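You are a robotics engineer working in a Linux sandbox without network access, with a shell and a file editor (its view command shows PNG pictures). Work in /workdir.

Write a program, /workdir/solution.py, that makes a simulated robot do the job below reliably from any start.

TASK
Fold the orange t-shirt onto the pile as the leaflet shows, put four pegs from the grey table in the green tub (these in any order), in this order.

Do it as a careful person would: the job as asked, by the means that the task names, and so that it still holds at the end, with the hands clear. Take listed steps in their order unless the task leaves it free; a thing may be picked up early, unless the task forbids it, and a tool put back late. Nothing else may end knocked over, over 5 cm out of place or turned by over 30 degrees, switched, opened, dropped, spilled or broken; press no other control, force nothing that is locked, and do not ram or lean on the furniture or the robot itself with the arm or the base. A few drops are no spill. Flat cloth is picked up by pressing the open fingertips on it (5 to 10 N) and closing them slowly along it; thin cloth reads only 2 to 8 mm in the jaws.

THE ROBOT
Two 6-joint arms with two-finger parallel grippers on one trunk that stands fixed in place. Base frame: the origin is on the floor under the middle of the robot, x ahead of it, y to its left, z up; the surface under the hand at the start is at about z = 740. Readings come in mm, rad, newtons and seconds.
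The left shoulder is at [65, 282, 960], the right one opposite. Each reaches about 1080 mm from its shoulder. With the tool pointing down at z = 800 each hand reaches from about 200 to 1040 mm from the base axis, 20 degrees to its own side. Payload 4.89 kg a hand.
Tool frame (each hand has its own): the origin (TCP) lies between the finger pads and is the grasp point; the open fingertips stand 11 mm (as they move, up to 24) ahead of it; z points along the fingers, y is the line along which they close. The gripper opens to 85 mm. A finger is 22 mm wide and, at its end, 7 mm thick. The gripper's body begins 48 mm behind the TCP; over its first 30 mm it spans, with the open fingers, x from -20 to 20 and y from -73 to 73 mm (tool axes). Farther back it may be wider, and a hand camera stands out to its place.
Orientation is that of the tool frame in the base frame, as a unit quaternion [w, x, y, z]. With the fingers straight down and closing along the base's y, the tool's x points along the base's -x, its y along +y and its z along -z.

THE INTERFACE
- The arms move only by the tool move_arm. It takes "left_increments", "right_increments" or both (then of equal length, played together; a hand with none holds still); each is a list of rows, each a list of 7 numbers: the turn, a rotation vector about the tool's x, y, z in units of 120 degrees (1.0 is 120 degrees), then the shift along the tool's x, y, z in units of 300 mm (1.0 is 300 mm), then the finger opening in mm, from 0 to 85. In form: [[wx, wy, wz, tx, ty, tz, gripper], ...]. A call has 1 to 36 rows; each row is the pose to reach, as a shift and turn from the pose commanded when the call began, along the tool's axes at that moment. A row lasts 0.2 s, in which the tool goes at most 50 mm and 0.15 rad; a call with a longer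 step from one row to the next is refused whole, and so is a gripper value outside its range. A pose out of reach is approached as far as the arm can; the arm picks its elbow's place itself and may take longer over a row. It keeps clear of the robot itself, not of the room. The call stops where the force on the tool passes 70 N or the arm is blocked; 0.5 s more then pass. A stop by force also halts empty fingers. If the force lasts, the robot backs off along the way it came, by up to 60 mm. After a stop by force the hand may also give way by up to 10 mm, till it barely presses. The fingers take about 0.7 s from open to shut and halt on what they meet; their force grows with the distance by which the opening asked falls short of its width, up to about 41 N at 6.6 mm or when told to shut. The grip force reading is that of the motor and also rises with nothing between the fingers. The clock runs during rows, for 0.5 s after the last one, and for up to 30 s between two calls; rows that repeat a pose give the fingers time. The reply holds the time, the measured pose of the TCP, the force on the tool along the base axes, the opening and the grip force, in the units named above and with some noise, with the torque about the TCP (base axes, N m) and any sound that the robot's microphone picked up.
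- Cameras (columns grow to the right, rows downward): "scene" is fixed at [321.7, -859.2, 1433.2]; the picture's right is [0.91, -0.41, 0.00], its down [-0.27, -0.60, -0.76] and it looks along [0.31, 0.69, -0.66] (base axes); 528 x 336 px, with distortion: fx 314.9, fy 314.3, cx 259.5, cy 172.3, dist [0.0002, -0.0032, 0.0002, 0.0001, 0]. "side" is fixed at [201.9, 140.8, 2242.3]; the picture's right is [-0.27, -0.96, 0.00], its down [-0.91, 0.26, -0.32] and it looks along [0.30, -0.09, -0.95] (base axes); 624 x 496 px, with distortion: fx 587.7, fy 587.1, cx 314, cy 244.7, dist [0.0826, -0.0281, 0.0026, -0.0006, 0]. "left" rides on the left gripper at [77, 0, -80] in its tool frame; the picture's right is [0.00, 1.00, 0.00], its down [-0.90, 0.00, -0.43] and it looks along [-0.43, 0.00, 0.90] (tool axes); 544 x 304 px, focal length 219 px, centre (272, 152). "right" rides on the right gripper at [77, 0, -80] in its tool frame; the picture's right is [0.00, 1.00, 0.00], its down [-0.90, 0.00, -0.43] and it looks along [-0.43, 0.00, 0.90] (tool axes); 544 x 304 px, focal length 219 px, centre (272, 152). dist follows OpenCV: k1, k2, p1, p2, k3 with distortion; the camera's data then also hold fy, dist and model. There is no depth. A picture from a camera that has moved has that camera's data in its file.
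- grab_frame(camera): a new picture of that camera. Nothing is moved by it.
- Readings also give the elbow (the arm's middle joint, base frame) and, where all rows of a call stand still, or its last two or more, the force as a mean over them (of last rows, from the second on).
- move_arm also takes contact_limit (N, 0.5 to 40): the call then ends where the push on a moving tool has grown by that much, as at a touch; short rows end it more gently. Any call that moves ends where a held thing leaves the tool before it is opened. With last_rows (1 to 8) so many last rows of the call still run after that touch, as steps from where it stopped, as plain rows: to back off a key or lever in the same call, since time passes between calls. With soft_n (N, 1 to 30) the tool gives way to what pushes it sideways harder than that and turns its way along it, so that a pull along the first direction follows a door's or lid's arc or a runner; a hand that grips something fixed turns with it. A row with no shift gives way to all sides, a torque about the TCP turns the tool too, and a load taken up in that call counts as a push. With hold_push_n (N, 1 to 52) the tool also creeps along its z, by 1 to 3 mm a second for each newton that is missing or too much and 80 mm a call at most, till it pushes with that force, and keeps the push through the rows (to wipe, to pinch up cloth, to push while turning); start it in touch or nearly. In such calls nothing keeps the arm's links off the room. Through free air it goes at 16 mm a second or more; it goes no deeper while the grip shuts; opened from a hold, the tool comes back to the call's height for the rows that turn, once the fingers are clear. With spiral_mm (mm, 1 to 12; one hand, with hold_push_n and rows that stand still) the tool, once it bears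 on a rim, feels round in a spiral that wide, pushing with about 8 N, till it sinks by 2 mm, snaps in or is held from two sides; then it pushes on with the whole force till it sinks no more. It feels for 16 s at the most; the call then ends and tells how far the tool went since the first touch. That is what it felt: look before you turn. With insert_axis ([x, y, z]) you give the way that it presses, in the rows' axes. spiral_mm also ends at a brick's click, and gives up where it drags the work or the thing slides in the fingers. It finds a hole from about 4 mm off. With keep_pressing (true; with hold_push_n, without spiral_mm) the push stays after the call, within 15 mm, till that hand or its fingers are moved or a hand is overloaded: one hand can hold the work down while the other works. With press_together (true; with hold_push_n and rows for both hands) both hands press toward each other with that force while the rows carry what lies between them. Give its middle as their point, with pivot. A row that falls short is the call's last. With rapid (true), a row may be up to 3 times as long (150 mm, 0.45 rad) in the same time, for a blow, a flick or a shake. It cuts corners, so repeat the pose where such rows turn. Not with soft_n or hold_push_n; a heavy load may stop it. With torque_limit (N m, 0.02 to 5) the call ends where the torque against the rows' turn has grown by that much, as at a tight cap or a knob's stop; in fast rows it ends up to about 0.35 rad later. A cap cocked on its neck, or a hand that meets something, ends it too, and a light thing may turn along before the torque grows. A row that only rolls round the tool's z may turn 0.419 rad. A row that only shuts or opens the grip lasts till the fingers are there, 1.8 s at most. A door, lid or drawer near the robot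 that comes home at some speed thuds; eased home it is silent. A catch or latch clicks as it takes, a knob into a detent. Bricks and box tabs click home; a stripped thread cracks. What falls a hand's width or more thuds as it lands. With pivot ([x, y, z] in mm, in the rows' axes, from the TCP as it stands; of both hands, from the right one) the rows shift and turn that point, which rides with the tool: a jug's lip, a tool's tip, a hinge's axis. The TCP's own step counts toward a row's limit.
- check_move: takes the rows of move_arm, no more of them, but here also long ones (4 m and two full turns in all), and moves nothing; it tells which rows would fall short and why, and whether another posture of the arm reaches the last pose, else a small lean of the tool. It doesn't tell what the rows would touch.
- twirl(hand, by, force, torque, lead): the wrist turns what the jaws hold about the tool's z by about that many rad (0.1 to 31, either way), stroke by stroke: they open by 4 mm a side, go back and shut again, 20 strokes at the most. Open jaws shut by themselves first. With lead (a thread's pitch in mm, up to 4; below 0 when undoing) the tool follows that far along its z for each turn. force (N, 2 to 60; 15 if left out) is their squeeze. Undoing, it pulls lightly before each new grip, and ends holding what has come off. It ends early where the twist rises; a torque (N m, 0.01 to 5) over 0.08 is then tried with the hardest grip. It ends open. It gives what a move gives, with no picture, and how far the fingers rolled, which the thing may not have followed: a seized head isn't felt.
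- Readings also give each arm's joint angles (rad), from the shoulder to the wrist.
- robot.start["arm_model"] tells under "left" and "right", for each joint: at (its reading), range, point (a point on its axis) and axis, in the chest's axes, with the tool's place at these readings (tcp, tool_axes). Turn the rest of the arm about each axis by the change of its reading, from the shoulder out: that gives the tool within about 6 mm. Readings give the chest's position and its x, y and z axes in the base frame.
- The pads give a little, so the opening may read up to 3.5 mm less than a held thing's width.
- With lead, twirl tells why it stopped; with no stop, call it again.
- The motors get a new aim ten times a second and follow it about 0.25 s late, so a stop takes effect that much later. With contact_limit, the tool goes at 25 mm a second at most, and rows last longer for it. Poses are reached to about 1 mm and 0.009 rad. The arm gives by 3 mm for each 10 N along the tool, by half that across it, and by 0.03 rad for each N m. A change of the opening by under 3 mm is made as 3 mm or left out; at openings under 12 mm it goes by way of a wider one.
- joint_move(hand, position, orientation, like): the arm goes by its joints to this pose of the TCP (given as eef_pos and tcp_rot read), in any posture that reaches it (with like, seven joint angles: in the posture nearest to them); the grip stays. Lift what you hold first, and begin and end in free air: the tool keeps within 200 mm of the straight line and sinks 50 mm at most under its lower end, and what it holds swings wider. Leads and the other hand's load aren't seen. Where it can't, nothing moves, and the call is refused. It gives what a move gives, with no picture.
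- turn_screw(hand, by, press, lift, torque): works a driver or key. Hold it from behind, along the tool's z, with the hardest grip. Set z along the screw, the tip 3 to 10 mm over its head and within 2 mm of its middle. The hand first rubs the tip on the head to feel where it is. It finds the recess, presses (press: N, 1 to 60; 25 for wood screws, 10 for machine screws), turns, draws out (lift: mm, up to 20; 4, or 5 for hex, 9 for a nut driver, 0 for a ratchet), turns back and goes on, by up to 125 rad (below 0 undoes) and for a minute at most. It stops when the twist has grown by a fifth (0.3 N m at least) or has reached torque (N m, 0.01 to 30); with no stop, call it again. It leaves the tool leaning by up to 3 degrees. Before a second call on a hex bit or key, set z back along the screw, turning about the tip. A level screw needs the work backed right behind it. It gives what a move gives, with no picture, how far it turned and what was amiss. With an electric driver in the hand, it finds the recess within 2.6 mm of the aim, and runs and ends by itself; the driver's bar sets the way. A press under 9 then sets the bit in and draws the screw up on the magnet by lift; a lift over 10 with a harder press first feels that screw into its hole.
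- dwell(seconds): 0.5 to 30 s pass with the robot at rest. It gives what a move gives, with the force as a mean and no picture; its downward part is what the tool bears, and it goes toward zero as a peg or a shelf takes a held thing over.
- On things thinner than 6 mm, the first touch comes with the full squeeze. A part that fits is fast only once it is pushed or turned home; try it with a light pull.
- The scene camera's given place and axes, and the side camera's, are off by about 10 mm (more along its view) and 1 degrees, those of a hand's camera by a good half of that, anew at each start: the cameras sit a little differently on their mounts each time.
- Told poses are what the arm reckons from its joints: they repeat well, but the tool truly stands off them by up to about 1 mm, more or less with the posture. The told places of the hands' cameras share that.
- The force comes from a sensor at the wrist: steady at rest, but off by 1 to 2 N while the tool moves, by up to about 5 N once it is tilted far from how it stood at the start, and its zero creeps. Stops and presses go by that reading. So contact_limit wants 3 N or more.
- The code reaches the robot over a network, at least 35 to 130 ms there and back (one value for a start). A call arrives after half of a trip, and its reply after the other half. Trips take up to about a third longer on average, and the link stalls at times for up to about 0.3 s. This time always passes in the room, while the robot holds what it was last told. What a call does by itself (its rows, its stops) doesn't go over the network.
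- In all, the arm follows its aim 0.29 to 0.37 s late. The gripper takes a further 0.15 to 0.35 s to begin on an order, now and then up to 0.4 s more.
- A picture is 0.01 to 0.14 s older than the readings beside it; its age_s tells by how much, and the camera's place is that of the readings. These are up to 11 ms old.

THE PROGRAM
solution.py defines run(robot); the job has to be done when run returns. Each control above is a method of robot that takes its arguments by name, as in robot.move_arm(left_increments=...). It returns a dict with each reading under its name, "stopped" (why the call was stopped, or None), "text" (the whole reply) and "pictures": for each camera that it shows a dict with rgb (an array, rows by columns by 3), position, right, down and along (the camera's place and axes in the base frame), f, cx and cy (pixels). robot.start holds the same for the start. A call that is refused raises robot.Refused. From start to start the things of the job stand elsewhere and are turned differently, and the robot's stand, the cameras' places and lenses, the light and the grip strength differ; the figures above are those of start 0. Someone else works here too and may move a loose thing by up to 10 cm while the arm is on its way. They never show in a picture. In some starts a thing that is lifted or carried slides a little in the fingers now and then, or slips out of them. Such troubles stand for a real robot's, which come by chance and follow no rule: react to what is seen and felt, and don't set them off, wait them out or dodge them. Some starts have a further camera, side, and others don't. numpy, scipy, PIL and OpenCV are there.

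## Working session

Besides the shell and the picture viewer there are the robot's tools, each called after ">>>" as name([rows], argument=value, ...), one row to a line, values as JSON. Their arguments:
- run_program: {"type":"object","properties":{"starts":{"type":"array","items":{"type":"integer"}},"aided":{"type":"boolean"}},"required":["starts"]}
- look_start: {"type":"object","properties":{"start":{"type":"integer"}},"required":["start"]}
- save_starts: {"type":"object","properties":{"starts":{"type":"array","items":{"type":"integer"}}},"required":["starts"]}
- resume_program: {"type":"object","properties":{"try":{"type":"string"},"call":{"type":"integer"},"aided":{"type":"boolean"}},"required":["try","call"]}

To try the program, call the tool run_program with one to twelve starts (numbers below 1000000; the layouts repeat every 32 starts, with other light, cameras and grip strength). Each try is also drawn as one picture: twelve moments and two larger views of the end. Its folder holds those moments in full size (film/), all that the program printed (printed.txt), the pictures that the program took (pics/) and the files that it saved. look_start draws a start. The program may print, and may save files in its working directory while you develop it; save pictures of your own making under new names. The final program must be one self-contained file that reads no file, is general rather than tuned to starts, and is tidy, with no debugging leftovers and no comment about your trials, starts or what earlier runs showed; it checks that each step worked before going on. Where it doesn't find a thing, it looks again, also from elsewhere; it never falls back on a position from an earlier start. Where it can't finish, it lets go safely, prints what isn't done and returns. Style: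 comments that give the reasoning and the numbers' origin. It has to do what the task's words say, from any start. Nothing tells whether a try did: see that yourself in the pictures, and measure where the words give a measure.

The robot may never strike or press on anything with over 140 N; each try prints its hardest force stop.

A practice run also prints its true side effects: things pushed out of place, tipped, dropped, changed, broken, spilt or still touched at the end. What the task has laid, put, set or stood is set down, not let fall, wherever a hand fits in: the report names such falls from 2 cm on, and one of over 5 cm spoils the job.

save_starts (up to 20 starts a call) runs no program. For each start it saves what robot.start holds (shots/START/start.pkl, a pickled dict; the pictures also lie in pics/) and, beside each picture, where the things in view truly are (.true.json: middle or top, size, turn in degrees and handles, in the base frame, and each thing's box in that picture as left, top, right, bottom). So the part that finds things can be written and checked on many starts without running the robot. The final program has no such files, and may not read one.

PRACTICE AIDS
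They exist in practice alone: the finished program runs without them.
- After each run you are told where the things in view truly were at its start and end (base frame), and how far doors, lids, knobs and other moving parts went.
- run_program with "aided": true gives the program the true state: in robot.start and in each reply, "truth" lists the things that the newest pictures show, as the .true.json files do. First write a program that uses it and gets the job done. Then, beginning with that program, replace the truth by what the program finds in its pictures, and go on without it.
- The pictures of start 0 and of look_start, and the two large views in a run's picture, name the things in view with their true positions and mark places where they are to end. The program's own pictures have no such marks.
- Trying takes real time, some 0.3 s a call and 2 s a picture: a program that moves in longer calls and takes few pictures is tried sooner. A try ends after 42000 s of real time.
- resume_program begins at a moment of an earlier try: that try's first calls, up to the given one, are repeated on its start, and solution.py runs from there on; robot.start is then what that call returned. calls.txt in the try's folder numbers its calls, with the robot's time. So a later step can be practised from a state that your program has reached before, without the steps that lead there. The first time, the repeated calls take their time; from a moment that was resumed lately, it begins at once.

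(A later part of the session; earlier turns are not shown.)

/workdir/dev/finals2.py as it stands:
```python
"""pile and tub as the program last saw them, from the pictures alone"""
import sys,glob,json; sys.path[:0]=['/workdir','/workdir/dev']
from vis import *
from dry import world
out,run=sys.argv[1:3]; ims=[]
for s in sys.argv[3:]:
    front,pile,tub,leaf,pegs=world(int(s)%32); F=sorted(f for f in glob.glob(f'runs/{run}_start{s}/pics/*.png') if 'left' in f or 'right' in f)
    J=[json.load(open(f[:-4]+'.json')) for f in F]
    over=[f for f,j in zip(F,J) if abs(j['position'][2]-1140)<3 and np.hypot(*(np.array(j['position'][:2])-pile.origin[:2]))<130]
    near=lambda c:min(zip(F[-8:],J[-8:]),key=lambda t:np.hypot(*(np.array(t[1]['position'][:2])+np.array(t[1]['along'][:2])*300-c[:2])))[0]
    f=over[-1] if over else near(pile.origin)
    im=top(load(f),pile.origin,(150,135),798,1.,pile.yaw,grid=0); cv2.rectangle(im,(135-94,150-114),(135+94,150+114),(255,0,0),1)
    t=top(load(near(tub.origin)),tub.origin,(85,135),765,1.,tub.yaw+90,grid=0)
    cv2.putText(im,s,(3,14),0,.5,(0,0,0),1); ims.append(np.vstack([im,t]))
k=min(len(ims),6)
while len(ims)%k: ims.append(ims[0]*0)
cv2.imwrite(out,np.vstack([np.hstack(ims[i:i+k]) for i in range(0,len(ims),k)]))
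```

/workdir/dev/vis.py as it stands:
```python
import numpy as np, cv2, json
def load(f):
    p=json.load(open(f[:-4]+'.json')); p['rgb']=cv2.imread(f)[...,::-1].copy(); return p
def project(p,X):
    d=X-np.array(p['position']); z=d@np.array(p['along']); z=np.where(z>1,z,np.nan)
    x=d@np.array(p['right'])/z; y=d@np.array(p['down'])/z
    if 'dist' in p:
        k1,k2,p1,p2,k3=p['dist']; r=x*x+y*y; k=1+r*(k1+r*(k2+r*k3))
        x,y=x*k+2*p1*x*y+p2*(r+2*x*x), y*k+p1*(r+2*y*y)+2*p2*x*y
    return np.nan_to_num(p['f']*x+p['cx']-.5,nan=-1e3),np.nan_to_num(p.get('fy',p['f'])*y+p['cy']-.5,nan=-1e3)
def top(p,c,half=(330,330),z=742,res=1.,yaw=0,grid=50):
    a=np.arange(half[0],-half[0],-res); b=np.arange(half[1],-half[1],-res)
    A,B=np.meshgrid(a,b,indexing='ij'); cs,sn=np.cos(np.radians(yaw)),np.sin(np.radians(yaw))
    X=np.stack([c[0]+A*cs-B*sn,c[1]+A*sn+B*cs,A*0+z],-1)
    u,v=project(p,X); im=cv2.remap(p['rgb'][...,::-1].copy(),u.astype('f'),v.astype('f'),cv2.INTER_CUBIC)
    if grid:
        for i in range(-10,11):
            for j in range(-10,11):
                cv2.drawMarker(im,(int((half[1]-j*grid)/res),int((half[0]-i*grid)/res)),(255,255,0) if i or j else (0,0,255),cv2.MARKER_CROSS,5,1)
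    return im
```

>>> run_program(starts=[635645,477228,524975,393817,920511,245547,219962,319767,212738,842389,303878,720019])

```text
start 635645: the program ran to its end; ended at 325 s after 183 calls; force stops 0; side effects: none; picture: runs/042_start635645/film.png
truly, at the start (base frame, mm): orange t-shirt middle [571.0, -30.0, 742.0], its own corners (two of the hem, then the upper outer ends) [[331.0, 124.0, 742.0], [349.0, -208.0, 742.0], [699.0, -276.0, 743.0], [673.0, 228.0, 743.0]], the middle of its top edge [774.0, -19.0, 742.0], 100% lying open; peg middle [1005.0, -284.0, 748.0], turned -30.0 degrees; green tub top [408.0, 333.0, 743.0], turned -11.0 degrees; peg middle [794.0, 354.0, 748.0], turned -105.0 degrees; peg middle [904.0, -404.0, 748.0], turned -83.0 degrees; peg middle [670.0, 269.0, 748.0], turned -165.0 degrees; green tub middle [408.0, 333.0, 767.0], turned -11.0 degrees; folded t-shirt middle [569.0, -429.0, 771.0], turned -83.0 degrees; folded t-shirt middle [571.0, -433.0, 750.0], turned -85.0 degrees
truly, at the end (base frame, mm): orange t-shirt middle [555.0, -428.0, 793.0], its own corners (two of the hem, then the upper outer ends) [[630.0, -385.0, 784.0], [642.0, -442.0, 786.0], [597.0, -372.0, 799.0], [596.0, -469.0, 800.0]], the middle of its top edge [677.0, -414.0, 783.0], 29% lying open; peg middle [404.0, 316.0, 752.0], turned 169.0 degrees; green tub top [408.0, 334.0, 743.0], turned -11.0 degrees; peg middle [411.0, 351.0, 752.0], turned -11.0 degrees; peg middle [388.0, 340.0, 768.0], turned 39.0 degrees; peg middle [430.0, 331.0, 768.0], turned 34.0 degrees; leaflet middle [963.0, -8.0, 873.0], turned -89.0 degrees
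The shirt's edges (near, far, right, left) are off the pile's by [ 2.  3. -0.  3.] mm.
The shirt is on the pile and the pegs are in the tub.

start 477228: the program ran to its end; ended at 318 s after 183 calls; force stops 0; side effects: none; picture: runs/042_start477228/film.png
truly, at the start (base frame, mm): orange t-shirt middle [621.0, 20.0, 742.0], its own corners (two of the hem, then the upper outer ends) [[381.0, 174.0, 742.0], [399.0, -158.0, 742.0], [749.0, -226.0, 743.0], [723.0, 278.0, 743.0]], the middle of its top edge [824.0, 31.0, 742.0], 100% lying open; peg middle [867.0, -420.0, 748.0], turned 16.0 degrees; green tub top [806.0, 389.0, 743.0], turned 145.0 degrees; peg middle [781.0, -269.0, 748.0], turned 174.0 degrees; peg middle [925.0, 100.0, 748.0], turned -99.0 degrees; peg middle [588.0, 579.0, 748.0], turned -131.0 degrees; folded t-shirt middle [553.0, -353.0, 771.0], turned -87.0 degrees; folded t-shirt middle [555.0, -359.0, 750.0], turned -89.0 degrees; green tub middle [806.0, 389.0, 767.0], turned 145.0 degrees
truly, at the end (base frame, mm): orange t-shirt middle [540.0, -352.0, 793.0], its own corners (two of the hem, then the upper outer ends) [[623.0, -324.0, 789.0], [638.0, -405.0, 786.0], [595.0, -304.0, 791.0], [591.0, -394.0, 797.0]], the middle of its top edge [655.0, -328.0, 783.0], 29% lying open; peg middle [794.0, 374.0, 752.0], turned 145.0 degrees; green tub top [806.0, 389.0, 743.0], turned 145.0 degrees; peg middle [815.0, 404.0, 752.0], turned -35.0 degrees; peg middle [790.0, 403.0, 768.0], turned -164.0 degrees; peg middle [822.0, 377.0, 768.0], turned 10.0 degrees; leaflet middle [1069.0, 66.0, 873.0], turned -90.0 degrees
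The shirt's edges (near, far, right, left) are off the pile's by [1. 1. 5. 8.] mm.
The shirt is on the pile and the pegs are in the tub.

start 524975: the program ran to its end; ended at 364 s after 193 calls; force stops 0; side effects: none; picture: runs/042_start524975/film.png
truly, at the start (base frame, mm): orange t-shirt middle [687.0, -8.0, 742.0], its own corners (two of the hem, then the upper outer ends) [[454.0, 156.0, 742.0], [458.0, -177.0, 742.0], [804.0, -259.0, 743.0], [799.0, 246.0, 743.0]], the middle of its top edge [890.0, -6.0, 742.0], 100% lying open; peg middle [922.0, -498.0, 748.0], turned 34.0 degrees; green tub top [506.0, 473.0, 743.0], turned -96.0 degrees; peg middle [820.0, -415.0, 748.0], turned -21.0 degrees; peg middle [895.0, 439.0, 748.0], turned 16.0 degrees; peg middle [1021.0, 286.0, 748.0], turned -158.0 degrees; folded t-shirt middle [553.0, -340.0, 771.0], turned -88.0 degrees; folded t-shirt middle [553.0, -348.0, 750.0], turned -91.0 degrees; green tub middle [506.0, 473.0, 767.0], turned -96.0 degrees
truly, at the end (base frame, mm): orange t-shirt middle [537.0, -338.0, 793.0], its own corners (two of the hem, then the upper outer ends) [[616.0, -288.0, 787.0], [618.0, -368.0, 789.0], [593.0, -290.0, 796.0], [597.0, -382.0, 801.0]], the middle of its top edge [661.0, -336.0, 783.0], 30% lying open; peg middle [530.0, 471.0, 752.0], turned -94.0 degrees; green tub top [509.0, 472.0, 743.0], turned -96.0 degrees; peg middle [494.0, 473.0, 752.0], turned 84.0 degrees; peg middle [507.0, 449.0, 768.0], turned -46.0 degrees; peg middle [514.0, 492.0, 768.0], turned -49.0 degrees; leaflet middle [1075.0, -3.0, 873.0], turned -79.0 degrees
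The shirt's edges (near, far, right, left) are off the pile's by [5. 3. 4. 6.] mm.
The shirt is on the pile and the pegs are in the tub.

start 393817: the program ran to its end; ended at 328 s after 184 calls; force stops 0; side effects: none; picture: runs/042_start393817/film.png
truly, at the start (base frame, mm): orange t-shirt middle [519.0, 101.0, 742.0], its own corners (two of the hem, then the upper outer ends) [[287.0, 267.0, 742.0], [288.0, -66.0, 742.0], [635.0, -151.0, 743.0], [633.0, 354.0, 743.0]], the middle of its top edge [722.0, 102.0, 742.0], 100% lying open; peg middle [780.0, -234.0, 748.0], turned 121.0 degrees; peg middle [631.0, 466.0, 748.0], turned -34.0 degrees; peg middle [888.0, 523.0, 748.0], turned 144.0 degrees; peg middle [565.0, -552.0, 748.0], turned -5.0 degrees; green tub middle [413.0, 579.0, 767.0], turned -139.0 degrees; folded t-shirt middle [479.0, -364.0, 771.0], turned -78.0 degrees; leaflet middle [888.0, 109.0, 873.0], turned -77.0 degrees; folded t-shirt middle [482.0, -366.0, 750.0], turned -81.0 degrees
truly, at the end (base frame, mm): orange t-shirt middle [462.0, -365.0, 793.0], its own corners (two of the hem, then the upper outer ends) [[535.0, -295.0, 784.0], [554.0, -381.0, 787.0], [499.0, -304.0, 795.0], [522.0, -406.0, 797.0]], the middle of its top edge [583.0, -343.0, 783.0], 29% lying open; peg middle [424.0, 565.0, 752.0], turned 39.0 degrees; peg middle [403.0, 593.0, 752.0], turned -140.0 degrees; peg middle [395.0, 567.0, 768.0], turned 91.0 degrees; peg middle [429.0, 594.0, 768.0], turned -94.0 degrees; leaflet middle [891.0, 109.0, 873.0], turned -78.0 degrees
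The shirt's edges (near, far, right, left) are off the pile's by [ 6. -1.  2.  4.] mm.
The shirt is on the pile and the pegs are in the tub.

start 920511: the program ran to its end; ended at 365 s after 196 calls; force stops 0; side effects: none; picture: runs/042_start920511/film.png
truly, at the start (base frame, mm): orange t-shirt middle [690.0, -26.0, 742.0], its own corners (two of the hem, then the upper outer ends) [[445.0, 121.0, 742.0], [473.0, -211.0, 742.0], [825.0, -267.0, 743.0], [783.0, 235.0, 743.0]], the middle of its top edge [892.0, -9.0, 742.0], 100% lying open; peg middle [762.0, 415.0, 748.0], turned 65.0 degrees; green tub top [599.0, 471.0, 743.0], turned 87.0 degrees; peg middle [892.0, -349.0, 748.0], turned -83.0 degrees; peg middle [903.0, 498.0, 748.0], turned 20.0 degrees; peg middle [970.0, -456.0, 748.0], turned -55.0 degrees; green tub middle [599.0, 471.0, 767.0], turned 87.0 degrees; folded t-shirt middle [685.0, -439.0, 771.0], turned -114.0 degrees; folded t-shirt middle [679.0, -441.0, 750.0], turned -116.0 degrees
truly, at the end (base frame, mm): orange t-shirt middle [669.0, -432.0, 793.0], its own corners (two of the hem, then the upper outer ends) [[753.0, -433.0, 783.0], [737.0, -500.0, 785.0], [736.0, -408.0, 799.0], [700.0, -496.0, 800.0]], the middle of its top edge [786.0, -471.0, 783.0], 30% lying open; peg middle [622.0, 470.0, 752.0], turned 87.0 degrees; green tub top [602.0, 470.0, 743.0], turned 88.0 degrees; peg middle [587.0, 473.0, 752.0], turned -93.0 degrees; peg middle [600.0, 448.0, 768.0], turned -43.0 degrees; peg middle [604.0, 493.0, 768.0], turned -47.0 degrees; leaflet middle [1046.0, 61.0, 873.0], turned -96.0 degrees
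The shirt's edges (near, far, right, left) are off the pile's by [4. 3. 4. 5.] mm.
The shirt is on the pile and the pegs are in the tub.

start 245547: the program ran to its end; ended at 364 s after 197 calls; force stops 0; side effects: none; picture: runs/042_start245547/film.png
truly, at the start (base frame, mm): orange t-shirt middle [471.0, -229.0, 742.0], its own corners (two of the hem, then the upper outer ends) [[231.0, -75.0, 742.0], [249.0, -408.0, 742.0], [600.0, -474.0, 743.0], [571.0, 30.0, 743.0]], the middle of its top edge [674.0, -217.0, 742.0], 100% lying open; peg middle [885.0, 86.0, 748.0], turned -156.0 degrees; green tub top [447.0, 184.0, 743.0], turned 159.0 degrees; peg middle [314.0, 230.0, 748.0], turned 101.0 degrees; peg middle [761.0, -797.0, 748.0], turned -109.0 degrees; peg middle [642.0, -804.0, 748.0], turned 70.0 degrees; folded t-shirt middle [376.0, -688.0, 771.0], turned -102.0 degrees; green tub middle [447.0, 184.0, 767.0], turned 159.0 degrees; folded t-shirt middle [373.0, -700.0, 750.0], turned -104.0 degrees; leaflet middle [831.0, -286.0, 873.0], turned -81.0 degrees
truly, at the end (base frame, mm): orange t-shirt middle [371.0, -681.0, 794.0], its own corners (two of the hem, then the upper outer ends) [[462.0, -669.0, 795.0], [459.0, -731.0, 793.0], [422.0, -653.0, 794.0], [416.0, -730.0, 798.0]], the middle of its top edge [484.0, -682.0, 783.0], 28% lying open; peg middle [437.0, 164.0, 752.0], turned 160.0 degrees; green tub top [446.0, 182.0, 743.0], turned 159.0 degrees; peg middle [455.0, 194.0, 752.0], turned 161.0 degrees; peg middle [423.0, 189.0, 768.0], turned -151.0 degrees; peg middle [462.0, 171.0, 768.0], turned 24.0 degrees; leaflet middle [831.0, -286.0, 873.0], turned -81.0 degrees
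The shirt's edges (near, far, right, left) are off the pile's by [-2. -3.  1.  2.] mm.
The shirt is on the pile and the pegs are in the tub.

start 219962: the program ran to its end; ended at 355 s after 196 calls; force stops 0; side effects: none; picture: runs/042_start219962/film.png
truly, at the start (base frame, mm): orange t-shirt middle [656.0, -31.0, 742.0], its own corners (two of the hem, then the upper outer ends) [[422.0, 131.0, 742.0], [428.0, -201.0, 742.0], [775.0, -281.0, 743.0], [766.0, 223.0, 743.0]], the middle of its top edge [859.0, -28.0, 742.0], 100% lying open; peg middle [523.0, 408.0, 748.0], turned 104.0 degrees; green tub top [864.0, 349.0, 743.0], turned -171.0 degrees; peg middle [916.0, -358.0, 748.0], turned -105.0 degrees; peg middle [593.0, 227.0, 748.0], turned -179.0 degrees; peg middle [981.0, -570.0, 748.0], turned 175.0 degrees; folded t-shirt middle [690.0, -465.0, 771.0], turned -106.0 degrees; green tub middle [864.0, 349.0, 767.0], turned -171.0 degrees; folded t-shirt middle [686.0, -472.0, 750.0], turned -109.0 degrees
truly, at the end (base frame, mm): orange t-shirt middle [674.0, -463.0, 795.0], its own corners (two of the hem, then the upper outer ends) [[746.0, -463.0, 797.0], [746.0, -524.0, 786.0], [740.0, -439.0, 796.0], [708.0, -524.0, 811.0]], the middle of its top edge [789.0, -487.0, 783.0], 29% lying open; peg middle [868.0, 332.0, 752.0], turned -170.0 degrees; green tub top [864.0, 351.0, 743.0], turned -171.0 degrees; peg middle [862.0, 368.0, 752.0], turned -169.0 degrees; peg middle [844.0, 350.0, 768.0], turned 61.0 degrees; peg middle [884.0, 354.0, 768.0], turned -126.0 degrees; leaflet middle [1091.0, -158.0, 873.0], turned -88.0 degrees
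The shirt's edges (near, far, right, left) are off the pile's by [1. 1. 9. 1.] mm.
The shirt is on the pile and the pegs are in the tub.

start 319767: the program ran to its end; ended at 331 s after 184 calls; force stops 0; side effects: none; picture: runs/042_start319767/film.png
truly, at the start (base frame, mm): orange t-shirt middle [721.0, 70.0, 742.0], its own corners (two of the hem, then the upper outer ends) [[481.0, 224.0, 742.0], [499.0, -108.0, 742.0], [849.0, -176.0, 743.0], [823.0, 328.0, 743.0]], the middle of its top edge [924.0, 81.0, 742.0], 100% lying open; peg middle [611.0, -505.0, 748.0], turned 95.0 degrees; green tub top [646.0, 367.0, 743.0], turned -180.0 degrees; peg middle [906.0, 432.0, 748.0], turned -71.0 degrees; peg middle [947.0, -468.0, 748.0], turned -116.0 degrees; peg middle [734.0, 639.0, 748.0], turned 8.0 degrees; folded t-shirt middle [647.0, -308.0, 771.0], turned -85.0 degrees; folded t-shirt middle [649.0, -314.0, 750.0], turned -88.0 degrees; green tub middle [646.0, 367.0, 767.0], turned -180.0 degrees
truly, at the end (base frame, mm): orange t-shirt middle [633.0, -303.0, 793.0], its own corners (two of the hem, then the upper outer ends) [[709.0, -268.0, 790.0], [722.0, -326.0, 787.0], [677.0, -248.0, 796.0], [687.0, -339.0, 796.0]], the middle of its top edge [754.0, -283.0, 783.0], 30% lying open; peg middle [646.0, 352.0, 752.0], turned -1.0 degrees; green tub top [646.0, 370.0, 743.0], turned -179.0 degrees; peg middle [646.0, 389.0, 752.0], turned 1.0 degrees; peg middle [624.0, 373.0, 768.0], turned -129.0 degrees; peg middle [667.0, 371.0, 768.0], turned 45.0 degrees; leaflet middle [1082.0, 105.0, 873.0], turned -84.0 degrees
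The shirt's edges (near, far, right, left) are off the pile's by [ 2.  5. -2. 12.] mm.
The shirt is on the pile and the pegs are in the tub.

start 212738: the program ran to its end; ended at 312 s after 183 calls; force stops 0; side effects: none; picture: runs/042_start212738/film.png
truly, at the start (base frame, mm): orange t-shirt middle [513.0, -2.0, 742.0], its own corners (two of the hem, then the upper outer ends) [[281.0, 164.0, 742.0], [282.0, -169.0, 742.0], [628.0, -254.0, 743.0], [627.0, 250.0, 743.0]], the middle of its top edge [716.0, -2.0, 742.0], 100% lying open; peg middle [659.0, -370.0, 748.0], turned 27.0 degrees; green tub top [461.0, 428.0, 743.0], turned 17.0 degrees; peg middle [754.0, 523.0, 748.0], turned 157.0 degrees; peg middle [942.0, 390.0, 748.0], turned 10.0 degrees; peg middle [663.0, -514.0, 748.0], turned 87.0 degrees; green tub middle [461.0, 428.0, 767.0], turned 17.0 degrees; folded t-shirt middle [420.0, -458.0, 771.0], turned -99.0 degrees; leaflet middle [891.0, -62.0, 873.0], turned -82.0 degrees; folded t-shirt middle [417.0, -472.0, 750.0], turned -102.0 degrees
truly, at the end (base frame, mm): orange t-shirt middle [410.0, -455.0, 793.0], its own corners (two of the hem, then the upper outer ends) [[496.0, -437.0, 788.0], [481.0, -510.0, 788.0], [463.0, -423.0, 791.0], [458.0, -509.0, 804.0]], the middle of its top edge [533.0, -468.0, 783.0], 30% lying open; peg middle [466.0, 411.0, 752.0], turned -163.0 degrees; green tub top [461.0, 429.0, 743.0], turned 18.0 degrees; peg middle [456.0, 445.0, 752.0], turned 18.0 degrees; peg middle [440.0, 427.0, 768.0], turned -111.0 degrees; peg middle [481.0, 435.0, 768.0], turned 63.0 degrees; leaflet middle [891.0, -62.0, 873.0], turned -82.0 degrees
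The shirt's edges (near, far, right, left) are off the pile's by [1. 5. 4. 5.] mm.
The shirt is on the pile and the pegs are in the tub.

start 842389: the program ran to its end; ended at 331 s after 184 calls; force stops 0; side effects: none; picture: runs/042_start842389/film.png
truly, at the start (base frame, mm): orange t-shirt middle [736.0, 44.0, 742.0], its own corners (two of the hem, then the upper outer ends) [[498.0, 200.0, 742.0], [512.0, -132.0, 742.0], [862.0, -203.0, 743.0], [840.0, 301.0, 743.0]], the middle of its top edge [939.0, 53.0, 742.0], 100% lying open; peg middle [842.0, 459.0, 748.0], turned 52.0 degrees; green tub top [618.0, 379.0, 743.0], turned 67.0 degrees; peg middle [927.0, -435.0, 748.0], turned 101.0 degrees; peg middle [825.0, -461.0, 748.0], turned -83.0 degrees; peg middle [945.0, 382.0, 748.0], turned -87.0 degrees; green tub middle [618.0, 379.0, 767.0], turned 67.0 degrees; folded t-shirt middle [616.0, -357.0, 771.0], turned -86.0 degrees; folded t-shirt middle [618.0, -363.0, 750.0], turned -88.0 degrees
truly, at the end (base frame, mm): orange t-shirt middle [602.0, -356.0, 794.0], its own corners (two of the hem, then the upper outer ends) [[676.0, -324.0, 787.0], [686.0, -372.0, 788.0], [643.0, -317.0, 796.0], [646.0, -399.0, 796.0]], the middle of its top edge [724.0, -344.0, 783.0], 30% lying open; peg middle [638.0, 373.0, 752.0], turned -112.0 degrees; green tub top [619.0, 378.0, 743.0], turned 67.0 degrees; peg middle [606.0, 387.0, 752.0], turned -113.0 degrees; peg middle [610.0, 359.0, 768.0], turned -63.0 degrees; peg middle [630.0, 398.0, 768.0], turned 113.0 degrees; leaflet middle [1087.0, 60.0, 873.0], turned -97.0 degrees
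The shirt's edges (near, far, right, left) are off the pile's by [1. 1. 4. 3.] mm.
The shirt is on the pile and the pegs are in the tub.

start 303878: the program ran to its end; ended at 327 s after 183 calls; force stops 0; side effects: none; picture: runs/042_start303878/film.png
truly, at the start (base frame, mm): orange t-shirt middle [464.0, -46.0, 742.0], its own corners (two of the hem, then the upper outer ends) [[225.0, 110.0, 742.0], [240.0, -223.0, 742.0], [590.0, -293.0, 743.0], [567.0, 211.0, 743.0]], the middle of its top edge [667.0, -37.0, 742.0], 100% lying open; peg middle [654.0, 418.0, 748.0], turned 80.0 degrees; green tub top [398.0, 266.0, 743.0], turned -28.0 degrees; peg middle [937.0, -401.0, 748.0], turned -169.0 degrees; peg middle [938.0, 291.0, 748.0], turned -10.0 degrees; peg middle [795.0, -419.0, 748.0], turned -122.0 degrees; leaflet middle [809.0, -69.0, 873.0], turned -89.0 degrees; folded t-shirt middle [418.0, -466.0, 771.0], turned -82.0 degrees; green tub middle [398.0, 266.0, 767.0], turned -28.0 degrees; folded t-shirt middle [420.0, -469.0, 750.0], turned -84.0 degrees
truly, at the end (base frame, mm): orange t-shirt middle [406.0, -465.0, 794.0], its own corners (two of the hem, then the upper outer ends) [[482.0, -422.0, 786.0], [497.0, -486.0, 786.0], [458.0, -411.0, 793.0], [458.0, -509.0, 796.0]], the middle of its top edge [527.0, -441.0, 783.0], 29% lying open; peg middle [393.0, 251.0, 752.0], turned 153.0 degrees; peg middle [409.0, 284.0, 752.0], turned -27.0 degrees; peg middle [380.0, 281.0, 768.0], turned -155.0 degrees; peg middle [418.0, 260.0, 768.0], turned -162.0 degrees; leaflet middle [809.0, -69.0, 873.0], turned -89.0 degrees
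The shirt's edges (near, far, right, left) are off the pile's by [3. 4. 4. 4.] mm.
The shirt is on the pile and the pegs are in the tub.

start 720019: the program ran to its end; ended at 351 s after 193 calls; force stops 0; side effects: none; picture: runs/042_start720019/film.png
truly, at the start (base frame, mm): orange t-shirt middle [603.0, 28.0, 742.0], its own corners (two of the hem, then the upper outer ends) [[365.0, 185.0, 742.0], [379.0, -148.0, 742.0], [728.0, -219.0, 743.0], [707.0, 285.0, 743.0]], the middle of its top edge [806.0, 37.0, 742.0], 100% lying open; peg middle [514.0, -556.0, 748.0], turned -49.0 degrees; green tub top [498.0, 394.0, 743.0], turned -125.0 degrees; peg middle [970.0, -511.0, 748.0], turned 8.0 degrees; peg middle [982.0, 395.0, 748.0], turned 135.0 degrees; peg middle [747.0, 420.0, 748.0], turned 161.0 degrees; folded t-shirt middle [568.0, -348.0, 771.0], turned -85.0 degrees; folded t-shirt middle [570.0, -353.0, 750.0], turned -88.0 degrees; green tub middle [498.0, 394.0, 767.0], turned -125.0 degrees
truly, at the end (base frame, mm): orange t-shirt middle [554.0, -348.0, 793.0], its own corners (two of the hem, then the upper outer ends) [[642.0, -312.0, 789.0], [646.0, -370.0, 788.0], [597.0, -309.0, 795.0], [590.0, -398.0, 795.0]], the middle of its top edge [668.0, -334.0, 783.0], 28% lying open; peg middle [512.0, 384.0, 752.0], turned -125.0 degrees; green tub top [497.0, 394.0, 743.0], turned -125.0 degrees; peg middle [483.0, 403.0, 752.0], turned -125.0 degrees; peg middle [480.0, 377.0, 768.0], turned -74.0 degrees; peg middle [507.0, 411.0, 768.0], turned -79.0 degrees; leaflet middle [988.0, -96.0, 873.0], turned -77.0 degrees
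The shirt's edges (near, far, right, left) are off the pile's by [ 0. -6.  4. -1.] mm.
The shirt is on the pile and the pegs are in the tub.
```

```bash
cd /workdir; python dev/finals2.py /tmp/m.png 042 635645 477228 524975 393817 920511 245547 219962 319767 212738 842389 303878 720019 && echo ok
```

```text
ok
```

View /tmp/m.png

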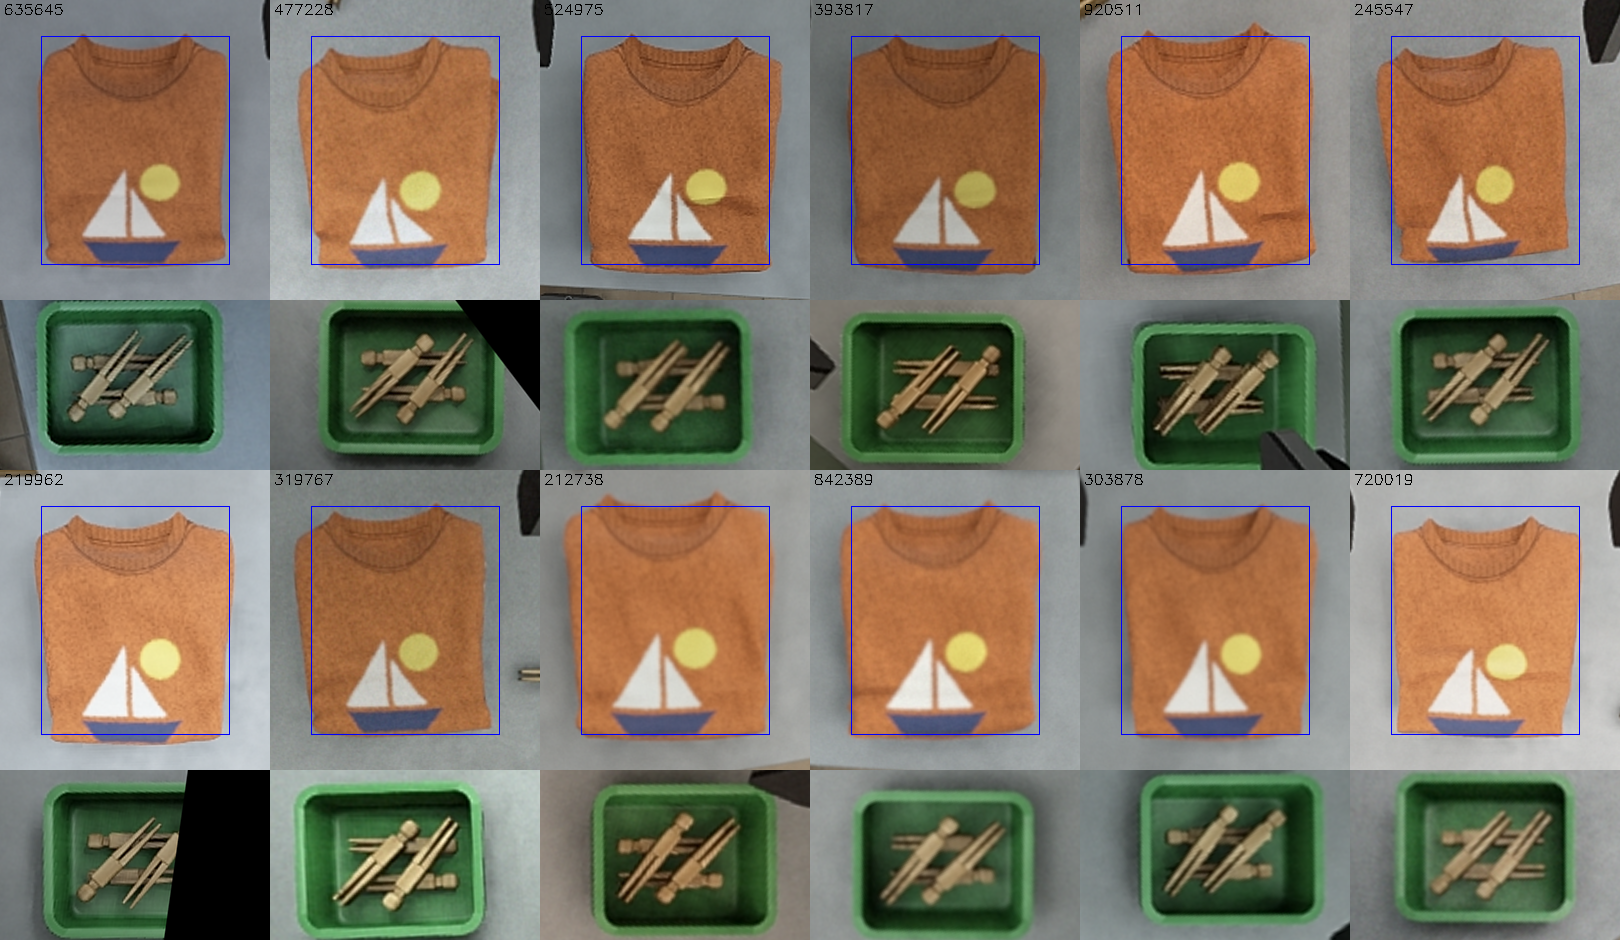

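```bash
cd /workdir; cmp solution.py runs/042_start720019/solution.py && echo "solution.py is the tested one"; grep -n -E 'open\(|pickle|json|truth|imwrite|imread' solution.py; grep -n -i -E '#.*\b(trial|trials|earlier run|start [0-9]+|layout)' solution.py; python -m pyflakes solution.py; wc -l solution.py
```

```text
solution.py is the tested one
1384 solution.py
python3.13: No module named pyflakes
```

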